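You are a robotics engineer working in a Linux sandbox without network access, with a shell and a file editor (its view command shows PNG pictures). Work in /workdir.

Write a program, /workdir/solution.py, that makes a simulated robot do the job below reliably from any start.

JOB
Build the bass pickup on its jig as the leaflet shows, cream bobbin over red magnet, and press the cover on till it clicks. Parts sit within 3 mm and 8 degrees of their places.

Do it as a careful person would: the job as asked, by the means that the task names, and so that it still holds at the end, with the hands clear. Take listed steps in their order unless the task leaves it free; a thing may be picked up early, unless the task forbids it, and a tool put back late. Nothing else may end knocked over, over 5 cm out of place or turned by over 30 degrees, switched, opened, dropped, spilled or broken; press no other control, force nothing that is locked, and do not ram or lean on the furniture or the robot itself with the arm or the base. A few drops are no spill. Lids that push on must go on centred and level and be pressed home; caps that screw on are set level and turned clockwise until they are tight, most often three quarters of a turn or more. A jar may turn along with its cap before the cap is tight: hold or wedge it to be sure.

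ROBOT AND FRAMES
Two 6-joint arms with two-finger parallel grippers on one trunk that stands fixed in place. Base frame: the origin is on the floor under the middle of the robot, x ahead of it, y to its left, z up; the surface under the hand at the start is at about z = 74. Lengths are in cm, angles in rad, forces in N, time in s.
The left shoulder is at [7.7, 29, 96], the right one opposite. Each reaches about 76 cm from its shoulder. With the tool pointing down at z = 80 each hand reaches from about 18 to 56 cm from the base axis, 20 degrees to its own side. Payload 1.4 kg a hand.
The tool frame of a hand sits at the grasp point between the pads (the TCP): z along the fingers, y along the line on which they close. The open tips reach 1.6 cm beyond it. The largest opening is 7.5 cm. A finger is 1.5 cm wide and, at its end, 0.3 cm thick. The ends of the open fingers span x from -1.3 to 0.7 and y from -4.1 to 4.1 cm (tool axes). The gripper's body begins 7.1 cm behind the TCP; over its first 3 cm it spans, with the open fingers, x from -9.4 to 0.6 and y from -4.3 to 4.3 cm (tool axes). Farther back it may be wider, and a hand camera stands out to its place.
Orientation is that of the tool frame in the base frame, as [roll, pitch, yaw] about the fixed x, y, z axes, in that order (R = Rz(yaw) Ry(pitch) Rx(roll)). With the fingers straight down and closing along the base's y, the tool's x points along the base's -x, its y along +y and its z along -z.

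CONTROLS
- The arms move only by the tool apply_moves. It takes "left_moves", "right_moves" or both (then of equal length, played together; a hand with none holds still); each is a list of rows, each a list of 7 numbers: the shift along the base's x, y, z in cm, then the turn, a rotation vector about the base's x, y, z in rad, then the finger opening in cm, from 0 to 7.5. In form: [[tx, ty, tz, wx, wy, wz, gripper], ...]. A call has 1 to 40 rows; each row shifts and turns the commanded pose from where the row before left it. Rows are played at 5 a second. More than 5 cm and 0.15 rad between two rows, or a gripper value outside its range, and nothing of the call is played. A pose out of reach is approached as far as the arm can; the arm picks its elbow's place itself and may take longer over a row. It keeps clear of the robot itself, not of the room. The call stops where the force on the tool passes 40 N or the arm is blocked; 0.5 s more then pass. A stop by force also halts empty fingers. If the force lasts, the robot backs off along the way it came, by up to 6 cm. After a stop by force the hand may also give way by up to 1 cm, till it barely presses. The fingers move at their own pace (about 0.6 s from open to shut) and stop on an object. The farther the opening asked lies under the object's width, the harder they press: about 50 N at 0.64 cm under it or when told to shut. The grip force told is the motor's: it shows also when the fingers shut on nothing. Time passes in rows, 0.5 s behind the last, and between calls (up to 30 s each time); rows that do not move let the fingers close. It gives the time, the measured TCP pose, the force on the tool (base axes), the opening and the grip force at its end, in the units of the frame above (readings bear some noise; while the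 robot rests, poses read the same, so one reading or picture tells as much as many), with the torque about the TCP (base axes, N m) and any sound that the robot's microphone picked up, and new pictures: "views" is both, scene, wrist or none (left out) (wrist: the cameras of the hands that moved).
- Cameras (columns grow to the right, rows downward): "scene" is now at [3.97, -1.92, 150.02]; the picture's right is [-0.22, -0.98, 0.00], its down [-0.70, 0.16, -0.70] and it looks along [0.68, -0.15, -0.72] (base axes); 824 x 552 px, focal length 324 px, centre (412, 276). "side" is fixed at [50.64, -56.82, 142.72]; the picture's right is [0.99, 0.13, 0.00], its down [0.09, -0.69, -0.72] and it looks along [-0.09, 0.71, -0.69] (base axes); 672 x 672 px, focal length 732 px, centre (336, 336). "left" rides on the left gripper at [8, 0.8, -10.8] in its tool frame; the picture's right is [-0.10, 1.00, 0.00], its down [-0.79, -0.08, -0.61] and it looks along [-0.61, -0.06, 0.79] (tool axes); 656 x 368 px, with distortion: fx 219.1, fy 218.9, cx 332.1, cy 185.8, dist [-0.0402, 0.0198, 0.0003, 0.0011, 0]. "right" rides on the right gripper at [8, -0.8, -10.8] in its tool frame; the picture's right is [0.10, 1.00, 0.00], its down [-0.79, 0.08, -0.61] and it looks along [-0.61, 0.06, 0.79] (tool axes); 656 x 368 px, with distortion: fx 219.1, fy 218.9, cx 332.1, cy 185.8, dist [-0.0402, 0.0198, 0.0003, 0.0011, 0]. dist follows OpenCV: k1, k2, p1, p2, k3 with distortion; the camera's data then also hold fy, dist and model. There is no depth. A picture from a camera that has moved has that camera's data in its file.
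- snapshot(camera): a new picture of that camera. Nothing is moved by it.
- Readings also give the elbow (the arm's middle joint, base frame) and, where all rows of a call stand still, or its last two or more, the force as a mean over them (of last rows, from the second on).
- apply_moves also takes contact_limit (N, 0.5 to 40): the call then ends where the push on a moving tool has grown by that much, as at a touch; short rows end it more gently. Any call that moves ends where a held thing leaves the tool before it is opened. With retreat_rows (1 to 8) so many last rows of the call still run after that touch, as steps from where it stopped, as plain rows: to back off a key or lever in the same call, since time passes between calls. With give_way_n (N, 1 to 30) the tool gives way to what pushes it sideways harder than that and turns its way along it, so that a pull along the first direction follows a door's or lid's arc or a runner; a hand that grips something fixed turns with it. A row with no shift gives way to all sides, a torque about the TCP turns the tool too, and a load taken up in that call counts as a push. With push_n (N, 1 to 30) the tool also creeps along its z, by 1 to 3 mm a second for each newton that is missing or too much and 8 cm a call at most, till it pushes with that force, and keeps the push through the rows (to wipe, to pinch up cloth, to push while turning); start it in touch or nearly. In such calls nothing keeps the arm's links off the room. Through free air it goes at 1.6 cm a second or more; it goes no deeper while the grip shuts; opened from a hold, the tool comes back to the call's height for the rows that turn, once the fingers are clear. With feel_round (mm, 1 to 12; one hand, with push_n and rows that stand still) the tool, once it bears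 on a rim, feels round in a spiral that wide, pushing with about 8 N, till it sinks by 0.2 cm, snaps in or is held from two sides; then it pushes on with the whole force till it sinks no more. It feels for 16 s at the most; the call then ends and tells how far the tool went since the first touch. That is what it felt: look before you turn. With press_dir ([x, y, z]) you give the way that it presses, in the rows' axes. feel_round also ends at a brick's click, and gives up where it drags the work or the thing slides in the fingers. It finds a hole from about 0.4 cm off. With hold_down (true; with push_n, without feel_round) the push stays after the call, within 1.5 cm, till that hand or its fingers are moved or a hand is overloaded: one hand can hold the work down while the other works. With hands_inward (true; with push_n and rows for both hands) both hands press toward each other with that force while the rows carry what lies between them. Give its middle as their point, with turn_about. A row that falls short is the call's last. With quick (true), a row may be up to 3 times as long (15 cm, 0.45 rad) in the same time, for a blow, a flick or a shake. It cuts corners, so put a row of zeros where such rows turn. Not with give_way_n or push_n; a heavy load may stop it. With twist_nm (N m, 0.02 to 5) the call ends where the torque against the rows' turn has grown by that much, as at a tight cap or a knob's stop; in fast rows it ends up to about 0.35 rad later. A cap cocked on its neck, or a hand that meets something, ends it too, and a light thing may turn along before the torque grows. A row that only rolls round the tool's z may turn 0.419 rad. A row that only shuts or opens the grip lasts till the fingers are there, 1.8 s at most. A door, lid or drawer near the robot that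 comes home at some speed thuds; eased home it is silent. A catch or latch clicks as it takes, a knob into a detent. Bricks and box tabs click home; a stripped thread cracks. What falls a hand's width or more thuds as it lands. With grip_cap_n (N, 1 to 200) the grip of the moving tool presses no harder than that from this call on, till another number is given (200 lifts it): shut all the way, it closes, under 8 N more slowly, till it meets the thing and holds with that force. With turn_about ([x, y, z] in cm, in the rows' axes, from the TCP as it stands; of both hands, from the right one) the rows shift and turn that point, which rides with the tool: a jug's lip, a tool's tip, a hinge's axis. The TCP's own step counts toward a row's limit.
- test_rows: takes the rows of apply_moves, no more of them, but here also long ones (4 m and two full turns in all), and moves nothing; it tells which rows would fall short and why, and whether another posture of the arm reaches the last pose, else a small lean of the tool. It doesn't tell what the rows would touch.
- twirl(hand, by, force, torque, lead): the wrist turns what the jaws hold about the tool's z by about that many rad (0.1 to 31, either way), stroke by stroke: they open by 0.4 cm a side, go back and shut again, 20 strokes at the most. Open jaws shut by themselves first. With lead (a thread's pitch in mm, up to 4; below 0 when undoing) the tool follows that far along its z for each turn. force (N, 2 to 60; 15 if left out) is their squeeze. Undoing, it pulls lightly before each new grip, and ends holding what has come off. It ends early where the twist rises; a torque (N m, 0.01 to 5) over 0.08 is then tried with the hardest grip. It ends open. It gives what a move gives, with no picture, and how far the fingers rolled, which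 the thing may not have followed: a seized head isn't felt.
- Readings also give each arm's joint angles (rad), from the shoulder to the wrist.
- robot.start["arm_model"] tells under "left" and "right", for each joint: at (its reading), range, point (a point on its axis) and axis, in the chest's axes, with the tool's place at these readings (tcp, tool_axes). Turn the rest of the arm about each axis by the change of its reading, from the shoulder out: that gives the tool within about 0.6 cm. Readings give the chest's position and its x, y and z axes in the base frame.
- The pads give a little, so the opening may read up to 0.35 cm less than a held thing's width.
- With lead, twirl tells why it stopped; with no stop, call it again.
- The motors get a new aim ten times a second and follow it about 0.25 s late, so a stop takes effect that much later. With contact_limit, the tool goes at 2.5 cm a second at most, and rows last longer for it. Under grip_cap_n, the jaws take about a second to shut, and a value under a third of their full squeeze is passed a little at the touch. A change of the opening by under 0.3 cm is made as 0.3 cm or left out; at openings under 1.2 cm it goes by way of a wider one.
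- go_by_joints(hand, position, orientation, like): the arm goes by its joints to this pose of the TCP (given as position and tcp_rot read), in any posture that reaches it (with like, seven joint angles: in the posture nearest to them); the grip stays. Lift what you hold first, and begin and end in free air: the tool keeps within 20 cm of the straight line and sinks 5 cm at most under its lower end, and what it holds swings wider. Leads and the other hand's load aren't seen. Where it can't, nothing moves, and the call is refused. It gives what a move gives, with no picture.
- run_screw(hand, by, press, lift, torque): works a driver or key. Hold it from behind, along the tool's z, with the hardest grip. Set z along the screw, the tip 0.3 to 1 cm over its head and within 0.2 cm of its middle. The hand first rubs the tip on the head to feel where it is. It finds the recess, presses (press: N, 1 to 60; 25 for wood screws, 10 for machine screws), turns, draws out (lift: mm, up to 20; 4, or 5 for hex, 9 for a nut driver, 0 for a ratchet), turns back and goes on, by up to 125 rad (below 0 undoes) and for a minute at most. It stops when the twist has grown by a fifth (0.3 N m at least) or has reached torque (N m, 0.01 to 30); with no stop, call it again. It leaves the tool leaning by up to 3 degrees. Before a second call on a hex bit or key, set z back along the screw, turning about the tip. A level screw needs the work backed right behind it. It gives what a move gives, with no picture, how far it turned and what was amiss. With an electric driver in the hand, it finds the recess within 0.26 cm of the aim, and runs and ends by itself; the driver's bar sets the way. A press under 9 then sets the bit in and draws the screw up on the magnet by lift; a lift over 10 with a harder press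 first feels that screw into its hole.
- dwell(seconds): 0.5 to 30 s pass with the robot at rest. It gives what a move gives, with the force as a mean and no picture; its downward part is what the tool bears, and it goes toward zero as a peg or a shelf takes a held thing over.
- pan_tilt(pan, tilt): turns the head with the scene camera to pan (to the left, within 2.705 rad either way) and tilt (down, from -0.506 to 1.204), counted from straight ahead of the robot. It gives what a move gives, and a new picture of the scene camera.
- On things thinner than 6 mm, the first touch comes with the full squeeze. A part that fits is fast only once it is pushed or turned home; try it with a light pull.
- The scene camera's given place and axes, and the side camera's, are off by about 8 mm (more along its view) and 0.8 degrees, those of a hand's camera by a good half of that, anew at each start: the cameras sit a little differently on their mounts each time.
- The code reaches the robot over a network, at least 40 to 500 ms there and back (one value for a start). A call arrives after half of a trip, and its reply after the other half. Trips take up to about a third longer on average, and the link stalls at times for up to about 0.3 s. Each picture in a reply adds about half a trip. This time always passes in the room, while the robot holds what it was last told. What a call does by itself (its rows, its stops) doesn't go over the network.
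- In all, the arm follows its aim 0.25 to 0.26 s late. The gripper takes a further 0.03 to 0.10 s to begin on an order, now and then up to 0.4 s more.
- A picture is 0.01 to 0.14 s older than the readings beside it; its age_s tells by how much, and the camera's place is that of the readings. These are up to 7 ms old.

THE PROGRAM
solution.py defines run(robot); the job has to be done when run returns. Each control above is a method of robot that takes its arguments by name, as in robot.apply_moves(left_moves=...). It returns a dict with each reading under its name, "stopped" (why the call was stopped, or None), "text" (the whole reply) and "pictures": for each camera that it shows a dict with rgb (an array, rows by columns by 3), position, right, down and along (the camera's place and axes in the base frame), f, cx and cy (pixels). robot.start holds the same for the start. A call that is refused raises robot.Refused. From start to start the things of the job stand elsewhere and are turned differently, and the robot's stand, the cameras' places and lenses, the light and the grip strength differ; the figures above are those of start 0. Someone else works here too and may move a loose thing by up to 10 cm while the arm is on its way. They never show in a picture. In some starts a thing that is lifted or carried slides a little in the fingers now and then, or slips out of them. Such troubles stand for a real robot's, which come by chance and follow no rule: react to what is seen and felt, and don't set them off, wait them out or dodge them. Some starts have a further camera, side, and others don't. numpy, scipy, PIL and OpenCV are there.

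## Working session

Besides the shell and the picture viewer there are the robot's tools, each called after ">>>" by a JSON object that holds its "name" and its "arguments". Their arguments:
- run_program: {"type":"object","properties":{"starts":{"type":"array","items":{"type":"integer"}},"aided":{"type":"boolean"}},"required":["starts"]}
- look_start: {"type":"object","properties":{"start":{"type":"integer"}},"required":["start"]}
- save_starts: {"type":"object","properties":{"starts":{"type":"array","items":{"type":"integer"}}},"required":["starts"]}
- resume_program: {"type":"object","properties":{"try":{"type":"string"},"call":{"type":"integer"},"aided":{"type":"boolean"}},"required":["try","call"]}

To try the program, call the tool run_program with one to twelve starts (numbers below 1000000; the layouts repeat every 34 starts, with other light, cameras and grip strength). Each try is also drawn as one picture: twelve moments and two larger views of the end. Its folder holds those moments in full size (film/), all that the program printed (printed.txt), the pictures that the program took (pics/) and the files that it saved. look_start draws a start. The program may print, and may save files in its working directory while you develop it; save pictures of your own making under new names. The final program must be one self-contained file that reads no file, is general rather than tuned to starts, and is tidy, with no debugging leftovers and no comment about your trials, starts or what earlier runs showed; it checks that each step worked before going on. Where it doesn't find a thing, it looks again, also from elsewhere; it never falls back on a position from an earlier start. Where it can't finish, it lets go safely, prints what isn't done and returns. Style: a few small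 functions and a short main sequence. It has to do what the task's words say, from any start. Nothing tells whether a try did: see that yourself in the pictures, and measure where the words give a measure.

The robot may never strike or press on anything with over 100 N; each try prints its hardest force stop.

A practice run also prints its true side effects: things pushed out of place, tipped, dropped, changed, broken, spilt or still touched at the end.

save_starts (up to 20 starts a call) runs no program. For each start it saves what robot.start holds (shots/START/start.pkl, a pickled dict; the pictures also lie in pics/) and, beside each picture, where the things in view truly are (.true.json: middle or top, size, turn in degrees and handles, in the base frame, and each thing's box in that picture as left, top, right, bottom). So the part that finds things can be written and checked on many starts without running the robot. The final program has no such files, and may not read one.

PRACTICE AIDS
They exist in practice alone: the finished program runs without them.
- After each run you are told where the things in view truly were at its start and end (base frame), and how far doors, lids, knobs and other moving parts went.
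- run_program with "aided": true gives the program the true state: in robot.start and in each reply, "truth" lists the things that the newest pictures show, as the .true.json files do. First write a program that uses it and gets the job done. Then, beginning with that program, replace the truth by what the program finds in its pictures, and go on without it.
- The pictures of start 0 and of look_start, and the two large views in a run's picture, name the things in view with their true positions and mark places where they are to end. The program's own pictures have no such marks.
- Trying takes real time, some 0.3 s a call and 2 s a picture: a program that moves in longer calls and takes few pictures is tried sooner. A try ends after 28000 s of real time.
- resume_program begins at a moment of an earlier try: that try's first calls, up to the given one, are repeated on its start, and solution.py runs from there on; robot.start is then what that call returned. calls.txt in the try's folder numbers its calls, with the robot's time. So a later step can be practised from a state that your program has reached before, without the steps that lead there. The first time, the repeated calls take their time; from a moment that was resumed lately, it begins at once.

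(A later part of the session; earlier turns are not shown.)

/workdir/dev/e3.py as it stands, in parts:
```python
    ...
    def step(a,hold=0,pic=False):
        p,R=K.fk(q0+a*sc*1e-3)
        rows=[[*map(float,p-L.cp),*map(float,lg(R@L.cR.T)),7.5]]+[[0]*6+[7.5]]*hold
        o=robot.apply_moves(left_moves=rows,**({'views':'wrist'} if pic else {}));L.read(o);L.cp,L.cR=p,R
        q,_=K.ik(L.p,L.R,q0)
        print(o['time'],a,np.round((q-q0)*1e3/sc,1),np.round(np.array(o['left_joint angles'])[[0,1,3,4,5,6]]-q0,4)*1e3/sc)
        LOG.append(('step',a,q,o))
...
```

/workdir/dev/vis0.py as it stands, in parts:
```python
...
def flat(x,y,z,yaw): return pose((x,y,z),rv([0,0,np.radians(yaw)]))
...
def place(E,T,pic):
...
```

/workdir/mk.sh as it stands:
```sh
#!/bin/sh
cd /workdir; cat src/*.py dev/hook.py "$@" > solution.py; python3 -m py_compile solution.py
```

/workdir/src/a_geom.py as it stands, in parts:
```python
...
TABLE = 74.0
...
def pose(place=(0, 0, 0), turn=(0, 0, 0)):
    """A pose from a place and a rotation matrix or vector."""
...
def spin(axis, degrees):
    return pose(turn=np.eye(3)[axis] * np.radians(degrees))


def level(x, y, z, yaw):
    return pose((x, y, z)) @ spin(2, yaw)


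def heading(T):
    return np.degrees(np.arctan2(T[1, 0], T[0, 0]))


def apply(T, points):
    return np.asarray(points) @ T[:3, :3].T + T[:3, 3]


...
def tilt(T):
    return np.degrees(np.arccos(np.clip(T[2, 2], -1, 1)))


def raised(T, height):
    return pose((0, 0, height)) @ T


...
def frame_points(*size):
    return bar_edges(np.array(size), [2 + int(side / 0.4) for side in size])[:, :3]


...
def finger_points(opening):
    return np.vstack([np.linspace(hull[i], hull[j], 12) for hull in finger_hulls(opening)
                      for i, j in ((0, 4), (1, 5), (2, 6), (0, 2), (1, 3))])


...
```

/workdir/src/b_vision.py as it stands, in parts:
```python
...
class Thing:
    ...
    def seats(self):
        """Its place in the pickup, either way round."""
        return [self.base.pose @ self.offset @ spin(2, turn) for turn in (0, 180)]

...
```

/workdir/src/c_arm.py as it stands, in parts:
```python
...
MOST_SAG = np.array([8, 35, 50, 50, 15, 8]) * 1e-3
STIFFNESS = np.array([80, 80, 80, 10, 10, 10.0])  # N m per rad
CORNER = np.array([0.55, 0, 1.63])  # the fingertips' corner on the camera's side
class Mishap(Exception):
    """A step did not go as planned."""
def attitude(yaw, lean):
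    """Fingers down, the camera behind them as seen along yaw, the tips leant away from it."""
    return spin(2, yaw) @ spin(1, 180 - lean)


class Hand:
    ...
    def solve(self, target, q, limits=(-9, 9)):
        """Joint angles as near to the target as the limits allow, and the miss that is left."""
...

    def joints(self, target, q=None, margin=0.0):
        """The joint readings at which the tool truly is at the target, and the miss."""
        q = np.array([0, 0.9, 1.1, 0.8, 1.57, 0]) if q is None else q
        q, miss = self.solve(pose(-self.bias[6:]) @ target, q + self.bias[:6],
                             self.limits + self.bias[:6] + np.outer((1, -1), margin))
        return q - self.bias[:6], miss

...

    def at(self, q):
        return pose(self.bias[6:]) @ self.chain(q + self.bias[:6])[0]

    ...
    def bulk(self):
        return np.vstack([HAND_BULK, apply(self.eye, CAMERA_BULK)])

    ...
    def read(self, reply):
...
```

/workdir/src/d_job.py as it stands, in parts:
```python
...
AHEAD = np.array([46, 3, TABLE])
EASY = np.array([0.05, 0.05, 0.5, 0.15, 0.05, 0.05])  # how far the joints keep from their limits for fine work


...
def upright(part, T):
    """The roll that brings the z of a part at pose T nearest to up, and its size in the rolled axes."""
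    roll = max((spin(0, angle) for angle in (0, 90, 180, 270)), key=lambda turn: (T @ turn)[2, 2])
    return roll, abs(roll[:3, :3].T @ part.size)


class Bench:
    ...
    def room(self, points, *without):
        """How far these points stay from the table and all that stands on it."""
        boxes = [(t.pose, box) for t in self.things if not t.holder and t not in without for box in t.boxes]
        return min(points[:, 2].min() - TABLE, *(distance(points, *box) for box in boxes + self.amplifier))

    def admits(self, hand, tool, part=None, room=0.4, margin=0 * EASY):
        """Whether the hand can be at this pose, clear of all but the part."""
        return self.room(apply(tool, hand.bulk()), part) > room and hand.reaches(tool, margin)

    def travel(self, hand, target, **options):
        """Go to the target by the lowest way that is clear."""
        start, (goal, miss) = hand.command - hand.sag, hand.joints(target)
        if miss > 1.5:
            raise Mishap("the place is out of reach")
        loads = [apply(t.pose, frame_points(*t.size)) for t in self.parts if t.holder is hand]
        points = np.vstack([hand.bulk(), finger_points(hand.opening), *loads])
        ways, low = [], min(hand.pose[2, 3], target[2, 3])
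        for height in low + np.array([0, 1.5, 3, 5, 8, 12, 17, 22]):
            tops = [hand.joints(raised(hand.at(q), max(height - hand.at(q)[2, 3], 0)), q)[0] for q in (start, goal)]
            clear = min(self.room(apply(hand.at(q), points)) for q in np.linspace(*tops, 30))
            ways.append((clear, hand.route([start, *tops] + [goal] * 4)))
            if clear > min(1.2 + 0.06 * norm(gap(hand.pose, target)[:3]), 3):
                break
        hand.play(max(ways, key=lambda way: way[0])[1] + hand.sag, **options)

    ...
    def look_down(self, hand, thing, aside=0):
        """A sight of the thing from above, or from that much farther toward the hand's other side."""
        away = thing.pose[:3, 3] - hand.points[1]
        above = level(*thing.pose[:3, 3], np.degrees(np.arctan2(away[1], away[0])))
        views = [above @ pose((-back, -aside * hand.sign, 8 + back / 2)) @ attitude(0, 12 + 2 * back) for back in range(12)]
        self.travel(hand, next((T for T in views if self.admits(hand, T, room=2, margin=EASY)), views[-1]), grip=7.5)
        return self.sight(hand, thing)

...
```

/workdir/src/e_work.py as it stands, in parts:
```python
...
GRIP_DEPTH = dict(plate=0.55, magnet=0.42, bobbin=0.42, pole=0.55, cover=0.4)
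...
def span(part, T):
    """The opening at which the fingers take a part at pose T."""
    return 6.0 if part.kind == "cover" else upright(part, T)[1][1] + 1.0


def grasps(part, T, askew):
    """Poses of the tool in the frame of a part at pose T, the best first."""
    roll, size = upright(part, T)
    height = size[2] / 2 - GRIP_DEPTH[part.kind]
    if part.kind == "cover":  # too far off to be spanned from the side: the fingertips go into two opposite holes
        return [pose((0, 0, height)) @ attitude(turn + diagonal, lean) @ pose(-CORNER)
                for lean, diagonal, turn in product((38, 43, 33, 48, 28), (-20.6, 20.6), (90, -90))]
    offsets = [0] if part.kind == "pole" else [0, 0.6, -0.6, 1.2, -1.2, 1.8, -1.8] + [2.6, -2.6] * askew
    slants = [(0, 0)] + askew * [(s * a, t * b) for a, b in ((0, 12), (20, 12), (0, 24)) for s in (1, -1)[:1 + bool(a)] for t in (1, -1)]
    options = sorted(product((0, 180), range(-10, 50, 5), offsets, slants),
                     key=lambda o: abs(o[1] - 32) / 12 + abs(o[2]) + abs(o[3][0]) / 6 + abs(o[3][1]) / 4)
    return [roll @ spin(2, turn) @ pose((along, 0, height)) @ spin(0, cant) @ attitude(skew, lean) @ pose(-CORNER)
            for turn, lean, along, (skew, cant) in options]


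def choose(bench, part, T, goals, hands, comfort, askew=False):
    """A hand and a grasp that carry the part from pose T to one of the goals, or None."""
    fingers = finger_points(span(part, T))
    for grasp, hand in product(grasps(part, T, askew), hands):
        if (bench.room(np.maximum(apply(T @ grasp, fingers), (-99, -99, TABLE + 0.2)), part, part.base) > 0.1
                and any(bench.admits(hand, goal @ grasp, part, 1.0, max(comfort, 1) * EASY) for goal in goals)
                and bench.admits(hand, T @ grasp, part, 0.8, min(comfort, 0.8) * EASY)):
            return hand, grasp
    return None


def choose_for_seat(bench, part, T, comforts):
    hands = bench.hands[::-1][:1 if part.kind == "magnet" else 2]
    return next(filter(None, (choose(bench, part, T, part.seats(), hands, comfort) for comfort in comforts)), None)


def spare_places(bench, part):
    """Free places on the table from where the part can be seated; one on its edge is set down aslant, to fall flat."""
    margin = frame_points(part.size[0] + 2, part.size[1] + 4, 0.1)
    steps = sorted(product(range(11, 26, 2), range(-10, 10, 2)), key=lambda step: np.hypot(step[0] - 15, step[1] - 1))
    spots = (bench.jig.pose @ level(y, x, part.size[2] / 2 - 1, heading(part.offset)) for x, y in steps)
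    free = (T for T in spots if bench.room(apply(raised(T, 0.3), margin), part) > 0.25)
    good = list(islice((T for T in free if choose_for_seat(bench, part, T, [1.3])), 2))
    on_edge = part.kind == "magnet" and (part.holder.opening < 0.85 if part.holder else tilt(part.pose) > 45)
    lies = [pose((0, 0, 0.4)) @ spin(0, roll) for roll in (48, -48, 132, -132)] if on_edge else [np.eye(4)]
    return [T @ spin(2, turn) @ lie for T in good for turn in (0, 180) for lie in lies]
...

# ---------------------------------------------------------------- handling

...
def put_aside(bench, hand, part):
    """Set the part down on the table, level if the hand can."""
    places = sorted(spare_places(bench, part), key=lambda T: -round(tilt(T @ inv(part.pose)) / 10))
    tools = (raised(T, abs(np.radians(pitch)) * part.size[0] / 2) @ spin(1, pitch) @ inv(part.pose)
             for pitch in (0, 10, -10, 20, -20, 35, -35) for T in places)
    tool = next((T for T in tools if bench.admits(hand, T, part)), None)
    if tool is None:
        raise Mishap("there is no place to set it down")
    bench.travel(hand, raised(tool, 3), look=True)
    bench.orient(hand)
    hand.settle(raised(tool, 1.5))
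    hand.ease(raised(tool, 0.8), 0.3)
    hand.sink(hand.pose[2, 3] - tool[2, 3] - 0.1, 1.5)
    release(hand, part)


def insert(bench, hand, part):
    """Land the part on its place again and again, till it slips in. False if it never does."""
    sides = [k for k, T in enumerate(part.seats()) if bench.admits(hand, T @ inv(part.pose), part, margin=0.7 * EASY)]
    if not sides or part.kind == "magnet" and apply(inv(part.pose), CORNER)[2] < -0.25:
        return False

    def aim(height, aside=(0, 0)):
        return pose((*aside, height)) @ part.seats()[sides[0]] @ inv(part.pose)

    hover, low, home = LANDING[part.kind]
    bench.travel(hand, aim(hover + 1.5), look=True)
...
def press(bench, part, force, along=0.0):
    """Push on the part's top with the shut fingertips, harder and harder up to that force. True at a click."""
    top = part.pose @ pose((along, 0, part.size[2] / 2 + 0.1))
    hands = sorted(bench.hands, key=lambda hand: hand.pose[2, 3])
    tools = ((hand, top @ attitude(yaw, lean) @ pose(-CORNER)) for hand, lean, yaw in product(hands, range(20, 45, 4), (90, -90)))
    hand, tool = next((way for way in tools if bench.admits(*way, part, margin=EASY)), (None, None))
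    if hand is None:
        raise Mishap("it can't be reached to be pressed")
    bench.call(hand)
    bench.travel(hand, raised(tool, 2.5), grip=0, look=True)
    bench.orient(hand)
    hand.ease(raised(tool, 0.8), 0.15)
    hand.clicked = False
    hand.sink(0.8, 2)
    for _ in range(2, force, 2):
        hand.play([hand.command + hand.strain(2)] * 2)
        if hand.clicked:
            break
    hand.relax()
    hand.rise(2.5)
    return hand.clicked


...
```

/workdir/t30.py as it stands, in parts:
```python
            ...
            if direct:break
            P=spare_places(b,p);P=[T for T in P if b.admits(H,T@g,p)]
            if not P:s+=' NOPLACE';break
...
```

```bash
cd /workdir && cat > dev/ed.py <<'E'
A,B,C,D,E=['src/'+n for n in('a_geom.py','b_vision.py','c_arm.py','d_job.py','e_work.py')]
def sub(f,a,b):
    s=open(f).read();assert s.count(a)==1,(f,a,s.count(a));open(f,'w').write(s.replace(a,b))
def between(f,a,b,new):
    s=open(f).read();i=s.index(a);j=s.index(b,i) if b else len(s);open(f,'w').write(s[:i]+new+s[j:])
E
python3 - <<'E'
exec(open('dev/ed.py').read())
between(C,"    def joints(self, target","    def at(self, q)",'''    def joints(self, target, q=None):
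        """The joint readings at which the tool truly is at the target, and the miss."""
        q = np.array([0, 0.9, 1.1, 0.8, 1.57, 0]) if q is None else q
        q, miss = self.solve(pose(-self.bias[6:]) @ target, q + self.bias[:6], self.limits + self.bias[:6])
        return q - self.bias[:6], miss

    def effort(self, target):
        """How awkward the pose is: nought with all joints far from their limits, infinite out of reach."""
        q, miss = self.joints(target)
        if miss > 0.03 or self.joints(raised(target, 2.5), q)[1] > 0.3:
            return np.inf
        slack = np.minimum(q - self.limits[0], self.limits[1] - q)
        return 12 * (np.maximum(1 - slack / EASY, 0) ** 2).sum()

''')
sub(C,"STIFFNESS =","EASY = np.array([0.1, 0.1, 0.75, 0.22, 0.1, 0.1])  # how far the joints had best keep from their limits\nSTIFFNESS =")
sub(D,"EASY = np.array([0.05, 0.05, 0.5, 0.15, 0.05, 0.05])  # how far the joints keep from their limits for fine work\n","")
between(D,"    def admits(","    def travel(",'''    def effort(self, hand, tool, part=None, room=0.8):
        """How awkward the pose is for the hand; infinite unless it keeps that room from all but the part."""
        return hand.effort(tool) if self.room(apply(tool, hand.bulk()), part) > room else np.inf

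''')
sub(D,"self.admits(hand, T, room=2, margin=EASY)","self.effort(hand, T, room=2) < 1.5")
between(E,"def grasps(","# ---------------------------------------------------------------- handling",'''def grasps(part, T, askew):
    """Poses of the tool in the frame of a part at pose T, each with its cost, the best first."""
    roll, size = upright(part, T)
    height = size[2] / 2 - GRIP_DEPTH[part.kind]
    if part.kind == "cover":  # too far off to be spanned from the side: the fingertips go into two opposite holes
        return [(abs(lean - 39) / 10, pose((0, 0, height)) @ attitude(turn + diagonal, lean) @ pose(-CORNER))
                for lean, diagonal, turn in product((38, 43, 33, 48, 28), (-20.6, 20.6), (90, -90))]
    offsets = [0] if part.kind == "pole" else [0, 0.6, -0.6, 1.2, -1.2, 1.8, -1.8] + [2.6, -2.6] * askew
    slants = [(0, 0)] + askew * [(0, 12), (0, -12), (0, 24), (0, -24), *product((20, -20), (12, -12))]
    options = [(abs(lean - 32) / 12 + abs(along) + abs(skew) / 6 + abs(cant) / 4,
                roll @ spin(2, turn) @ pose((along, 0, height)) @ spin(0, cant) @ attitude(skew, lean) @ pose(-CORNER))
               for turn, lean, along, (skew, cant) in product((0, 180), range(-10, 50, 5), offsets, slants)]
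    return sorted(options, key=lambda option: option[0])


def choose(bench, part, goals, hands, askew=False):
    """The cost, the hand and the grasp of the best way to carry the part to one of the goals."""
    best, fingers = (np.inf, None, None), finger_points(span(part, part.pose))
    for (cost, grasp), hand in product(grasps(part, part.pose, askew), hands):
        tool, cost = part.pose @ grasp, cost + 0.3 * (hand.side == "left")
        if cost < best[0] and bench.room(np.maximum(apply(tool, fingers), (-99, -99, TABLE + 0.2)), part, part.base) > 0.1:
            cost += 0.5 * bench.effort(hand, tool, part)
            if cost < best[0]:
                cost += min((bench.effort(hand, goal @ grasp, part) for goal in goals), default=np.inf)
                best = (cost, hand, grasp) if cost < best[0] else best
    return best


def spare_places(bench, part):
    """Free places on the table where the right hand can take the part; one on its edge is set down aslant, to fall flat."""
    margin, tool = frame_points(part.size[0] + 2, part.size[1] + 4, 0.1), attitude(0, 45) @ pose(-CORNER)
    steps = sorted(product(range(11, 26, 2), range(-10, 10, 2)), key=lambda step: np.hypot(step[0] - 15, step[1] - 1))
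    spots = (bench.jig.pose @ level(y, x, part.size[2] / 2 - 1, heading(part.offset)) for x, y in steps)
    free = (T for T in spots if bench.room(apply(raised(T, 0.3), margin), part) > 0.25
            and min(bench.effort(bench.hands[1], T @ spin(2, turn) @ tool, part, 1.2) for turn in (0, 180)) < 1)
    on_edge = part.kind == "magnet" and (part.holder.opening < 0.85 if part.holder else tilt(part.pose) > 45)
    lies = [pose((0, 0, 0.4)) @ spin(0, roll) for roll in (48, -48, 132, -132)] if on_edge else [np.eye(4)]
    return [T @ spin(2, turn) @ lie for T in islice(free, 2) for turn in (0, 180) for lie in lies]


def plan(bench, part):
    """A hand, a grasp, and whether they bring the part to its seat or only to a spare place.

    A magnet always goes by way of a spare place, where the right hand sees it and the jig together.
    """
    magnet, cost = part.kind == "magnet", np.inf
    if tilt(part.pose) < 45 and (part.taken or not magnet):
        cost, hand, grasp = choose(bench, part, part.seats(), bench.hands[magnet:])
    if cost > 5:
        detour, *way = choose(bench, part, spare_places(bench, part), bench.hands, magnet)
        if detour + 5 < cost:
            return *way, False
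    if cost == np.inf:
        raise Mishap("no grasp reaches it")
    return hand, grasp, True


''')
sub(E,"if bench.admits(hand, T, part)), None)","if bench.effort(hand, T, part, 0.4) < np.inf), None)")
sub(E,"if bench.admits(hand, T @ inv(part.pose), part, margin=0.7 * EASY)]","if bench.effort(hand, T @ inv(part.pose), part, 0.4) < 5]")
sub(E,"if bench.admits(*way, part, margin=EASY)), (None, None))","if bench.effort(*way, part) < 0.7), (None, None))")
sub(E,"range(20, 45, 4)","range(20, 50, 4)")
E
sed -i 's/b.admits(H,T@g,p)/b.effort(H,T@g,p,.4)<99/' t30.py
for k in 0 1; do OMP_NUM_THREADS=1 timeout 560 python3 t30.py $k 2 0 > /tmp/p$k.txt & done; wait; cat /tmp/p[0-1].txt | sort -n
```

```text
0  pla r40 red l0>(34,-3) r35 blu l30>(34,-3) r45 cre r35 bla l45 pol r35 pol r30 cov l38 3
1  pla r35 red l15>(38,-11) r35 blu l30>(38,-11) r40 cre r35 bla r40 pol r35 pol r30 cov l38 3
2  pla r35 red l30>(32,1) r35 blu l30>(32,1) r40 cre r35 bla r45 pol r30 pol r30 cov l38 2
3  pla r35 red l15>(34,-1) r30 blu l35>(34,-1) r35 cre r30 bla r40 pol r30 pol r30 cov l38 2
4  pla r40 red l15>(34,-1) r35 blu l35>(34,-1) r45 cre r35 bla l45 pol r35 pol r30 cov l38 3
5  pla r40 red l15>(34,-1) r35 blu l30>(34,-1) r45 cre r35 bla r45 pol r35 pol r30 cov l38 2
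6  pla r40 red l10>(32,1) r35 blu l35>(32,1) r45 cre r40 bla l45 pol r35 pol r30 cov l38 4
7  pla r35 red l5>(34,5) r35 blu l5>(34,5) r40 cre r35 bla r40 pol r30 pol r30 cov l43 3
8  pla r35 red l15>(34,-1) r35 blu l30>(34,-1) r40 cre r35 bla r40 pol r30 pol r30 cov l38 1
9  pla r40 red l15>(32,1) r35 blu l30>(32,1) r40 cre r35 bla r45 pol r30 pol r30 cov l38 2
10  pla r40 red l15>(34,-1) r35 blu l30>(34,-1) r45 cre r35 bla r45 pol r35 pol r30 cov l38 3
11  pla r40 red l25>(34,-3) r35 blu l25>(34,-3) r40 cre r35 bla l45 pol r35 pol r30 cov l43 3
12  pla r40 red l5>(34,1) r35 blu l30>(34,1) r45 cre r35 bla l40 pol r35 pol r30 cov l38 3
13  pla r35 red l25>(38,-9) r30 blu l30>(38,-9) r40 cre r35 bla r40 pol r30 pol r30 cov l38 2
14  pla r35 red l10>(34,-1) r35 blu l30>(34,-1) r40 cre r35 bla r45 pol r35 pol r30 cov l43 2
15  pla r35 red l30>(40,5) r35 blu l30>(40,5) r40 cre r35 bla r40 pol r30 pol r30 cov l43 1
16  pla r40 red l20>(34,-1) r35 blu l13>(34,-1) r45 cre r40 bla l45 pol r35 pol r30 cov l38 6
17  pla r40 red l5>(32,1) r35 blu l30>(32,1) r40 cre r35 bla r45 pol r35 pol r30 cov l38 2
18  pla r40 red l15>(34,-3) r35 blu l30>(34,-3) r40 cre r35 bla r45 pol r35 pol r30 cov l38 2
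19  pla r40 red l30>(36,-1) r35 blu l30>(36,-1) r45 cre r35 bla r45 pol r35 pol r30 cov l43 2
20  pla r35 red l10>(34,-1) r35 blu l30>(34,-1) r40 cre r35 bla r40 pol r30 pol r30 cov l43 2
21  pla r40 red l10>(40,-5) r35 blu l30>(40,-5) r45 cre r35 bla l45 pol r35 pol r30 cov l43 3
22  pla r40 red r30>(32,1) r35 blu l30>(32,1) r40 cre r35 bla r45 pol r35 pol r30 cov l38 2
23  pla r40 red l15>(36,-1) r35 blu l30>(36,-1) r45 cre r35 bla r45 pol r35 pol r30 cov l43 2
24  pla r40 red l0>(36,-1) r35 blu l30>(36,-1) r45 cre r35 bla r45 pol r35 pol r30 cov l38 2
25  pla r40 red l15>(38,-9) r35 blu l30>(38,-9) r40 cre r35 bla r40 pol r35 pol r30 cov l43 3
26  pla r40 red l5>(30,3) r35 blu l10>(30,3) r45 cre r35 bla l45 pol r35 pol r30 cov l38 6
27  pla r40 red l20>(32,1) r35 blu l30>(32,1) r40 cre r35 bla r45 pol r35 pol r30 cov l38 2
28  pla r40 red l5>(32,1) r35 blu l13>(32,1) r45 cre r35 bla r45 pol r35 pol r30 cov l38 12
29  pla r35 red l0>(32,3) r35 blu l35>(32,3) r40 cre r35 bla r45 pol r30 pol r30 cov l38 2
30  pla r40 red r30>(32,1) r35 blu l25>(32,1) r40 cre r35 bla r45 pol r35 pol r30 cov l43 2
31  pla r35 red l30>(36,3) r35 blu l30>(36,3) r40 cre r35 bla r45 pol r30 pol r30 cov l43 2
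32  pla r45 red l30>(32,-1) r40 blu l30>(32,-1) r45 cre l40 bla r45 pol r35 pol r30 cov l43 5
33  pla r40 red l20>(36,-3) r35 blu l30>(36,-3) r45 cre r35 bla r45 pol r35 pol r30 cov l38 2
```

```bash
cd /workdir && ./mk.sh
```

```text
(no output)
```

>>> {"name": "run_program", "arguments": {"starts": [6,16,5,18,4,9,12,21], "aided": true}}

```text
start 6: the program ran to its end; ended at 833 s after 324 calls; force stops 0; side effects: none; picture: runs/019_start6/film.png
truly, at the start (base frame, cm): brass base plate middle [44.0, 14.2, 76.0], turned -90.0 degrees; red bar magnet middle [48.3, 13.1, 74.3], turned -86.0 degrees; cream bobbin middle [41.0, 2.4, 74.6], turned -78.0 degrees; blue bar magnet middle [57.2, 12.4, 74.3], turned -92.0 degrees; black bobbin middle [37.2, -9.6, 74.6], turned -76.0 degrees; pole piece middle [48.6, -14.1, 75.5], turned -90.0 degrees; pole piece middle [48.6, -17.9, 75.5], turned -90.0 degrees; pole piece middle [52.2, -14.1, 75.5], turned -90.0 degrees; pole piece middle [52.2, -17.9, 75.5], turned -90.0 degrees; pole piece middle [55.8, -14.1, 75.5], turned -90.0 degrees; pole piece middle [55.8, -17.9, 75.5], turned -90.0 degrees; pole piece middle [59.4, -14.1, 75.5], turned -90.0 degrees; pole piece middle [59.4, -17.9, 75.5], turned -90.0 degrees; bass pickup cover middle [62.3, 15.9, 75.0], turned -88.0 degrees; thumb nut middle [42.1, 27.9, 89.7], turned -90.0 degrees; flannel middle [35.5, -53.4, 76.0], its own corners [[32.0, -41.4, 74.2], [35.3, -52.5, 74.1], [46.6, -61.9, 75.8], [30.9, -51.8, 74.2]], 24% lying open
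truly, at the end (base frame, cm): brass base plate middle [53.5, -1.0, 76.8], turned -90.0 degrees; red bar magnet middle [52.4, -1.0, 76.5], turned 90.0 degrees; cream bobbin middle [52.3, -1.0, 77.4], turned -90.0 degrees; blue bar magnet middle [54.6, -1.1, 76.5], turned -90.0 degrees; black bobbin middle [54.5, -1.0, 77.4], turned -90.0 degrees; pole piece middle [54.5, 0.0, 77.7], turned -93.0 degrees; pole piece middle [54.5, 1.9, 77.7], turned -90.0 degrees; pole piece middle [54.6, -3.9, 77.7], turned -91.0 degrees; pole piece middle [54.5, -2.0, 77.7], turned -92.0 degrees; pole piece middle [52.4, 0.0, 77.7], turned -93.0 degrees; pole piece middle [52.4, 1.9, 77.7], turned -90.0 degrees; pole piece middle [52.4, -4.0, 77.7], turned -90.0 degrees; pole piece middle [52.4, -2.0, 77.7], turned -90.0 degrees; bass pickup cover middle [62.3, 15.9, 75.0], turned -88.0 degrees; thumb nut middle [42.1, 27.9, 89.7], turned -90.0 degrees; valve cage middle [42.1, 38.0, 86.0], turned -90.0 degrees
truly, parts that move: amplifier tone knob turns from -135 (shut) to 135 (open) degrees: -135 at the start, -135 to -135 on the way, -135 at the end
cover: the place is out of reach
cover: the place is out of reach
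cover: the place is out of reach
cover: the place is out of reach
cover: the place is out of reach
cover: the place is out of reach
cover: the place is out of reach
cover: the place is out of reach
cover: the place is out of reach
cover: the place is out of reach
cover: the place is out of reach
cover: the place is out of reach

start 16: the program ran to its end; ended at 875 s after 333 calls; force stops 0; side effects: none; picture: runs/019_start16/film.png
truly, at the start (base frame, cm): brass base plate middle [44.0, 14.2, 76.0], turned -90.0 degrees; red bar magnet middle [50.9, 14.2, 75.2], turned -90.0 degrees; cream bobbin middle [43.4, 2.0, 74.6], turned -68.0 degrees; blue bar magnet middle [55.8, 15.2, 75.1], turned -74.0 degrees; black bobbin middle [39.9, -10.0, 74.6], turned -69.0 degrees; pole piece middle [48.6, -14.1, 75.5], turned -95.0 degrees; pole piece middle [48.6, -17.9, 75.5], turned -90.0 degrees; pole piece middle [52.2, -14.1, 75.5], turned -90.0 degrees; pole piece middle [52.2, -17.9, 75.5], turned -90.0 degrees; pole piece middle [55.8, -14.1, 75.5], turned -90.0 degrees; pole piece middle [55.8, -17.9, 75.5], turned -90.0 degrees; pole piece middle [59.4, -14.1, 75.5], turned -90.0 degrees; pole piece middle [59.4, -17.9, 75.5], turned -90.0 degrees; bass pickup cover middle [61.6, 12.7, 75.0], turned -89.0 degrees; thumb nut middle [42.1, 27.9, 89.7], turned -90.0 degrees; rectifier valve middle [42.1, 32.0, 82.6], turned -90.0 degrees
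truly, at the end (base frame, cm): brass base plate middle [53.5, -1.0, 76.8], turned -90.0 degrees; red bar magnet middle [52.3, -1.1, 76.5], turned 90.0 degrees; cream bobbin middle [52.3, -1.0, 77.4], turned -90.0 degrees; blue bar magnet middle [54.6, -1.0, 76.5], turned -90.0 degrees; black bobbin middle [54.5, -1.0, 77.4], turned -90.0 degrees; pole piece middle [54.5, 0.0, 77.7], turned -95.0 degrees; pole piece middle [54.5, 1.9, 77.7], turned -90.0 degrees; pole piece middle [54.5, -3.9, 77.7], turned -91.0 degrees; pole piece middle [54.5, -2.0, 77.7], turned -90.0 degrees; pole piece middle [52.3, 0.0, 77.7], turned -91.0 degrees; pole piece middle [52.3, 1.9, 77.7], turned -90.0 degrees; pole piece middle [52.4, -3.9, 77.7], turned -90.0 degrees; pole piece middle [52.3, -2.0, 77.7], turned -90.0 degrees; bass pickup cover middle [53.5, -1.0, 77.3], turned -90.0 degrees; thumb nut middle [42.1, 27.9, 89.7], turned -90.0 degrees; valve cage middle [42.1, 38.0, 86.0], turned -90.0 degrees
truly, parts that move: amplifier tone knob turns from -135 (shut) to 135 (open) degrees: -135 at the start, -135 to -135 on the way, -135 at the end

start 5: the program ran to its end; ended at 519 s after 194 calls; force stops 0; side effects: none; picture: runs/019_start5/film.png
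truly, at the start (base frame, cm): brass base plate middle [44.0, 14.2, 76.0], turned -90.0 degrees; red bar magnet middle [50.9, 14.2, 75.2], turned -90.0 degrees; cream bobbin middle [41.0, 0.1, 74.6], turned -99.0 degrees; blue bar magnet middle [55.3, 14.5, 75.2], turned -88.0 degrees; black bobbin middle [40.8, -10.3, 74.6], turned -88.0 degrees; pole piece middle [48.6, -14.1, 75.5], turned -90.0 degrees; pole piece middle [48.6, -17.9, 75.5], turned -90.0 degrees; pole piece middle [52.2, -14.1, 75.5], turned -90.0 degrees; pole piece middle [52.2, -17.9, 75.5], turned -90.0 degrees; pole piece middle [55.8, -14.1, 75.5], turned -90.0 degrees; pole piece middle [55.8, -17.9, 75.5], turned -96.0 degrees; pole piece middle [59.4, -14.1, 75.5], turned -90.0 degrees; pole piece middle [59.4, -17.9, 75.5], turned -90.0 degrees; bass pickup cover middle [61.9, 7.3, 75.0], turned -74.0 degrees; thumb nut middle [42.1, 27.9, 89.7], turned -90.0 degrees; rectifier valve middle [42.1, 32.0, 82.6], turned -90.0 degrees
truly, at the end (base frame, cm): brass base plate middle [53.5, -1.0, 76.8], turned -90.0 degrees; red bar magnet middle [52.3, -1.1, 76.5], turned 90.0 degrees; cream bobbin middle [52.3, -1.0, 77.4], turned -90.0 degrees; blue bar magnet middle [54.6, -1.1, 76.5], turned -90.0 degrees; black bobbin middle [54.6, -1.0, 77.4], turned -90.0 degrees; pole piece middle [48.6, -14.1, 75.5], turned -90.0 degrees; pole piece middle [62.8, -0.9, 74.5], turned -177.0 degrees; pole piece middle [52.2, -14.1, 75.5], turned -90.0 degrees; pole piece middle [52.2, -17.9, 75.5], turned -90.0 degrees; pole piece middle [55.8, -14.1, 75.5], turned -90.0 degrees; pole piece middle [55.8, -17.9, 75.5], turned -96.0 degrees; pole piece middle [59.4, -14.1, 75.5], turned -90.0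 degrees; pole piece middle [59.4, -17.9, 75.5], turned -90.0 degrees; bass pickup cover middle [61.9, 7.3, 75.0], turned -74.0 degrees; thumb nut middle [42.1, 27.9, 89.7], turned -90.0 degrees; valve cage middle [42.1, 38.0, 86.0], turned -90.0 degrees
truly, parts that move: amplifier tone knob turns from -135 (shut) to 135 (open) degrees: -135 at the start, -135 to -135 on the way, -135 at the end
pole: stopped in row 12 (right hand): the held thing left the tool; the commanded pose is now the measured one
pole: no grasp reaches it
pole: no grasp reaches it
pole: no grasp reaches it
pole: no grasp reaches it
pole: no grasp reaches it
pole: no grasp reaches it
pole: no grasp reaches it
pole: no grasp reaches it
pole: no grasp reaches it
pole: no grasp reaches it
pole: no grasp reaches it

start 18: the program ran to its end; ended at 703 s after 278 calls; force stops 0; side effects: none; picture: runs/019_start18/film.png
truly, at the start (base frame, cm): brass base plate middle [44.0, 14.2, 76.0], turned -90.0 degrees; red bar magnet middle [50.2, 14.3, 75.2], turned -93.0 degrees; cream bobbin middle [38.4, 2.0, 74.6], turned -58.0 degrees; blue bar magnet middle [56.8, 15.8, 74.3], turned -90.0 degrees; black bobbin middle [41.0, -8.3, 74.6], turned -89.0 degrees; pole piece middle [48.6, -14.1, 75.5], turned -90.0 degrees; pole piece middle [48.6, -17.9, 75.5], turned -99.0 degrees; pole piece middle [52.2, -14.1, 75.5], turned -90.0 degrees; pole piece middle [52.2, -17.9, 75.5], turned -90.0 degrees; pole piece middle [55.8, -14.1, 75.5], turned -90.0 degrees; pole piece middle [55.8, -17.9, 75.5], turned -90.0 degrees; pole piece middle [59.4, -14.1, 75.5], turned -90.0 degrees; pole piece middle [59.4, -17.9, 75.5], turned -90.0 degrees; bass pickup cover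 middle [63.2, 12.6, 75.0], turned -76.0 degrees; thumb nut middle [42.1, 27.9, 89.7], turned -90.0 degrees; flannel middle [35.5, -53.4, 76.0], its own corners [[31.9, -41.4, 74.2], [35.3, -52.5, 74.1], [46.6, -61.9, 75.8], [30.9, -51.9, 74.2]], 24% lying open
truly, at the end (base frame, cm): brass base plate middle [53.5, -1.0, 76.8], turned -90.0 degrees; red bar magnet middle [52.4, -1.1, 76.5], turned 90.0 degrees; cream bobbin middle [52.3, -1.0, 77.4], turned -90.0 degrees; blue bar magnet middle [54.6, -1.0, 76.5], turned -90.0 degrees; black bobbin middle [54.6, -1.1, 77.4], turned -90.0 degrees; pole piece middle [54.6, -0.1, 77.7], turned -92.0 degrees; pole piece middle [54.6, 1.9, 77.7], turned -100.0 degrees; pole piece middle [52.2, -14.1, 75.5], turned -90.0 degrees; pole piece middle [52.2, -17.9, 75.5], turned -92.0 degrees; pole piece middle [55.8, -14.1, 75.5], turned -90.0 degrees; pole piece middle [55.8, -17.9, 75.5], turned -90.0 degrees; pole piece middle [59.4, -14.1, 75.5], turned -90.0 degrees; pole piece middle [59.4, -17.9, 75.5], turned -90.0 degrees; bass pickup cover middle [63.2, 12.6, 75.0], turned -76.0 degrees; thumb nut middle [42.1, 27.9, 89.7], turned -90.0 degrees; valve cage middle [42.1, 38.0, 86.0], turned -90.0 degrees
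truly, parts that move: amplifier tone knob turns from -135 (shut) to 135 (open) degrees: -135 at the start, -135 to -135 on the way, -135 at the end
pole: stopped in row 3 (right hand): the held thing left the tool; the commanded pose is now the measured one
pole: it is not where it was seen
pole: it is not where it was seen
pole: it is not where it was seen
pole: it is not where it was seen
pole: it is not where it was seen
pole: it is not where it was seen
pole: it is not where it was seen
pole: it is not where it was seen
pole: it is not where it was seen
pole: it is not where it was seen
pole: it is not where it was seen

start 4: the program ran to its end; ended at 850 s after 340 calls; force stops 0; side effects: none; picture: runs/019_start4/film.png
truly, at the start (base frame, cm): brass base plate middle [44.0, 14.2, 76.0], turned -90.0 degrees; red bar magnet middle [49.5, 14.2, 74.3], turned -89.0 degrees; cream bobbin middle [42.9, -0.9, 74.6], turned -109.0 degrees; blue bar magnet middle [57.3, 14.1, 74.3], turned -89.0 degrees; black bobbin middle [40.7, -15.3, 74.6], turned -54.0 degrees; pole piece middle [48.6, -14.1, 75.5], turned -90.0 degrees; pole piece middle [48.6, -17.9, 75.5], turned -90.0 degrees; pole piece middle [52.2, -14.1, 75.5], turned -90.0 degrees; pole piece middle [52.2, -17.9, 75.5], turned -90.0 degrees; pole piece middle [55.8, -14.1, 75.5], turned -90.0 degrees; pole piece middle [55.8, -17.9, 75.5], turned -90.0 degrees; pole piece middle [59.4, -14.1, 75.5], turned -90.0 degrees; pole piece middle [59.4, -17.9, 75.5], turned -90.0 degrees; bass pickup cover middle [64.5, 11.4, 75.0], turned -104.0 degrees; thumb nut middle [42.1, 27.9, 89.7], turned -90.0 degrees; rectifier valve middle [42.1, 32.0, 82.6], turned -90.0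 degrees
truly, at the end (base frame, cm): brass base plate middle [53.5, -1.0, 76.8], turned -90.0 degrees; red bar magnet middle [52.4, -1.0, 76.5], turned 90.0 degrees; cream bobbin middle [42.9, -0.9, 74.6], turned -109.0 degrees; blue bar magnet middle [34.0, -3.0, 74.3], turned -90.0 degrees; black bobbin middle [40.7, -15.3, 74.6], turned -54.0 degrees; pole piece middle [48.6, -14.1, 75.5], turned -90.0 degrees; pole piece middle [48.6, -17.9, 75.5], turned -90.0 degrees; pole piece middle [52.2, -14.1, 75.5], turned -90.0 degrees; pole piece middle [52.2, -17.9, 75.5], turned -90.0 degrees; pole piece middle [55.8, -14.1, 75.5], turned -90.0 degrees; pole piece middle [55.8, -17.9, 75.5], turned -90.0 degrees; pole piece middle [59.4, -14.1, 75.5], turned -90.0 degrees; pole piece middle [59.4, -17.9, 75.5], turned -90.0 degrees; bass pickup cover middle [64.5, 11.4, 75.0], turned -104.0 degrees; thumb nut middle [42.1, 27.9, 89.7], turned -90.0 degrees; valve cage middle [42.1, 38.0, 86.0], turned -90.0 degrees
plate: it is not where it was seen

start 9: the program ran to its end; ended at 1094 s after 429 calls; force stops 0; side effects: none; picture: runs/019_start9/film.png
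truly, at the start (base frame, cm): brass base plate middle [44.0, 14.2, 76.0], turned -90.0 degrees; red bar magnet middle [49.2, 13.7, 74.3], turned -94.0 degrees; cream bobbin middle [38.7, 1.7, 74.6], turned -96.0 degrees; blue bar magnet middle [57.1, 11.9, 74.3], turned -91.0 degrees; black bobbin middle [45.5, -8.8, 74.6], turned -90.0 degrees; pole piece middle [48.6, -14.1, 75.5], turned -90.0 degrees; pole piece middle [48.6, -17.9, 75.5], turned -90.0 degrees; pole piece middle [52.2, -14.1, 75.5], turned -90.0 degrees; pole piece middle [52.2, -17.9, 75.5], turned -90.0 degrees; pole piece middle [55.8, -14.1, 75.5], turned -92.0 degrees; pole piece middle [55.8, -17.9, 75.5], turned -90.0 degrees; pole piece middle [59.4, -14.1, 75.5], turned -90.0 degrees; pole piece middle [59.4, -17.9, 75.5], turned -90.0 degrees; bass pickup cover middle [62.8, 14.1, 75.0], turned -85.0 degrees; thumb nut middle [42.1, 48.1, 89.7], turned -90.0 degrees; valve cage middle [42.1, 38.0, 86.0], turned -90.0 degrees
truly, at the end (base frame, cm): brass base plate middle [53.5, -1.0, 76.8], turned -90.0 degrees; red bar magnet middle [52.3, -0.9, 76.5], turned 89.0 degrees; cream bobbin middle [52.4, -0.9, 77.4], turned -90.0 degrees; blue bar magnet middle [54.6, -1.1, 76.5], turned -90.0 degrees; black bobbin middle [54.5, -0.9, 77.4], turned -90.0 degrees; pole piece middle [54.5, 0.0, 77.7], turned -90.0 degrees; pole piece middle [54.5, 2.0, 77.7], turned -90.0 degrees; pole piece middle [54.5, -3.9, 77.7], turned -91.0 degrees; pole piece middle [54.5, -1.9, 77.7], turned -90.0 degrees; pole piece middle [52.3, 0.0, 77.7], turned -94.0 degrees; pole piece middle [52.3, 2.0, 77.7], turned -94.0 degrees; pole piece middle [52.4, -3.9, 77.7], turned -91.0 degrees; pole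 piece middle [52.3, -1.9, 77.7], turned -91.0 degrees; bass pickup cover middle [53.5, -1.0, 77.3], turned -90.0 degrees; thumb nut middle [42.1, 27.9, 89.7], turned -90.0 degrees; valve cage middle [42.1, 38.0, 86.0], turned -90.0 degrees
truly, parts that move: amplifier tone knob turns from -135 (shut) to 135 (open) degrees: -135 at the start, -135 to -135 on the way, -135 at the end
cover: it is not where it was seen
cover: it is not in the hand

start 12: the program ran to its end; ended at 895 s after 340 calls; force stops 0; side effects: none; picture: runs/019_start12/film.png
truly, at the start (base frame, cm): brass base plate middle [44.0, 14.2, 76.0], turned -90.0 degrees; red bar magnet middle [51.5, 14.2, 75.2], turned -86.0 degrees; cream bobbin middle [43.6, 0.1, 74.6], turned -69.0 degrees; blue bar magnet middle [55.7, 14.3, 75.2], turned -93.0 degrees; black bobbin middle [40.3, -15.2, 74.6], turned -116.0 degrees; pole piece middle [48.6, -14.1, 75.5], turned -90.0 degrees; pole piece middle [48.6, -17.9, 75.5], turned -90.0 degrees; pole piece middle [52.2, -14.1, 75.5], turned -90.0 degrees; pole piece middle [52.2, -17.9, 75.5], turned -90.0 degrees; pole piece middle [55.8, -14.1, 75.5], turned -90.0 degrees; pole piece middle [55.8, -17.9, 75.5], turned -90.0 degrees; pole piece middle [59.4, -14.1, 75.5], turned -90.0 degrees; pole piece middle [59.4, -17.9, 75.5], turned -90.0 degrees; bass pickup cover middle [61.2, 15.0, 75.0], turned -86.0 degrees; thumb nut middle [42.1, 48.1, 89.7], turned -90.0 degrees; valve cage middle [42.1, 38.0, 86.0], turned -90.0 degrees
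truly, at the end (base frame, cm): brass base plate middle [53.5, -1.0, 76.8], turned -90.0 degrees; red bar magnet middle [52.4, -1.0, 76.5], turned -90.0 degrees; cream bobbin middle [52.4, -1.0, 77.4], turned -90.0 degrees; blue bar magnet middle [54.6, -0.9, 76.5], turned -89.0 degrees; black bobbin middle [54.5, -1.0, 77.4], turned -90.0 degrees; pole piece middle [54.6, 0.0, 77.7], turned -89.0 degrees; pole piece middle [54.6, 1.9, 77.7], turned -89.0 degrees; pole piece middle [54.6, -3.9, 77.7], turned -89.0 degrees; pole piece middle [54.6, -2.0, 77.7], turned -90.0 degrees; pole piece middle [52.4, 0.0, 77.7], turned -90.0 degrees; pole piece middle [52.4, 1.9, 77.7], turned -90.0 degrees; pole piece middle [52.4, -3.9, 77.7], turned -90.0 degrees; pole piece middle [52.4, -2.0, 77.7], turned -89.0 degrees; bass pickup cover middle [53.5, -1.0, 77.3], turned -90.0 degrees; thumb nut middle [42.1, 27.9, 89.7], turned -90.0 degrees; valve cage middle [42.1, 38.0, 86.0], turned -90.0 degrees
truly, parts that move: amplifier tone knob turns from -135 (shut) to 135 (open) degrees: -135 at the start, -135 to -135 on the way, -135 at the end

start 21: the program ran to its end; ended at 766 s after 313 calls; force stops 0; side effects: none; picture: runs/019_start21/film.png
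truly, at the start (base frame, cm): brass base plate middle [44.0, 14.2, 76.0], turned -90.0 degrees; red bar magnet middle [49.3, 14.5, 74.3], turned -90.0 degrees; cream bobbin middle [44.5, 1.3, 74.6], turned -77.0 degrees; blue bar magnet middle [55.1, 14.2, 75.2], turned -90.0 degrees; black bobbin middle [34.5, -3.7, 74.6], turned -107.0 degrees; pole piece middle [48.6, -14.1, 75.5], turned -90.0 degrees; pole piece middle [48.6, -17.9, 75.5], turned -90.0 degrees; pole piece middle [52.2, -14.1, 75.5], turned -90.0 degrees; pole piece middle [52.2, -17.9, 75.5], turned -90.0 degrees; pole piece middle [55.8, -14.1, 75.5], turned -90.0 degrees; pole piece middle [55.8, -17.9, 75.5], turned -90.0 degrees; pole piece middle [59.4, -14.1, 75.5], turned -81.0 degrees; pole piece middle [59.4, -17.9, 75.5], turned -90.0 degrees; bass pickup cover middle [61.8, 17.6, 75.0], turned -91.0 degrees; thumb nut middle [42.1, 27.9, 89.7], turned -90.0 degrees; rectifier valve middle [42.1, 32.0, 82.6], turned -90.0 degrees
truly, at the end (base frame, cm): brass base plate middle [53.5, -1.0, 76.8], turned -90.0 degrees; red bar magnet middle [52.3, -1.0, 76.5], turned 90.0 degrees; cream bobbin middle [52.3, -1.0, 77.4], turned -90.0 degrees; blue bar magnet middle [54.6, -1.0, 76.5], turned -90.0 degrees; black bobbin middle [54.5, -1.0, 77.4], turned -90.0 degrees; pole piece middle [54.5, -0.1, 77.7], turned -91.0 degrees; pole piece middle [54.6, 1.9, 77.7], turned -91.0 degrees; pole piece middle [54.5, -4.0, 77.7], turned -92.0 degrees; pole piece middle [54.5, -2.0, 77.7], turned -91.0 degrees; pole piece middle [52.3, -0.1, 77.7], turned -89.0 degrees; pole piece middle [52.3, 1.9, 77.7], turned -90.0 degrees; pole piece middle [52.3, -3.9, 77.7], turned -80.0 degrees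; pole piece middle [52.4, -2.0, 77.7], turned -90.0 degrees; bass pickup cover middle [61.8, 17.6, 75.0], turned -91.0 degrees; thumb nut middle [42.1, 27.9, 89.7], turned -90.0 degrees; valve cage middle [42.1, 38.0, 86.0], turned -90.0 degrees
truly, parts that move: amplifier tone knob turns from -135 (shut) to 135 (open) degrees: -135 at the start, -135 to -135 on the way, -135 at the end
cover: the place is out of reach
cover: the place is out of reach
cover: the place is out of reach
cover: the place is out of reach
cover: the place is out of reach
cover: the place is out of reach
cover: the place is out of reach
cover: the place is out of reach
cover: the place is out of reach
cover: the place is out of reach
cover: the place is out of reach
cover: the place is out of reach
```

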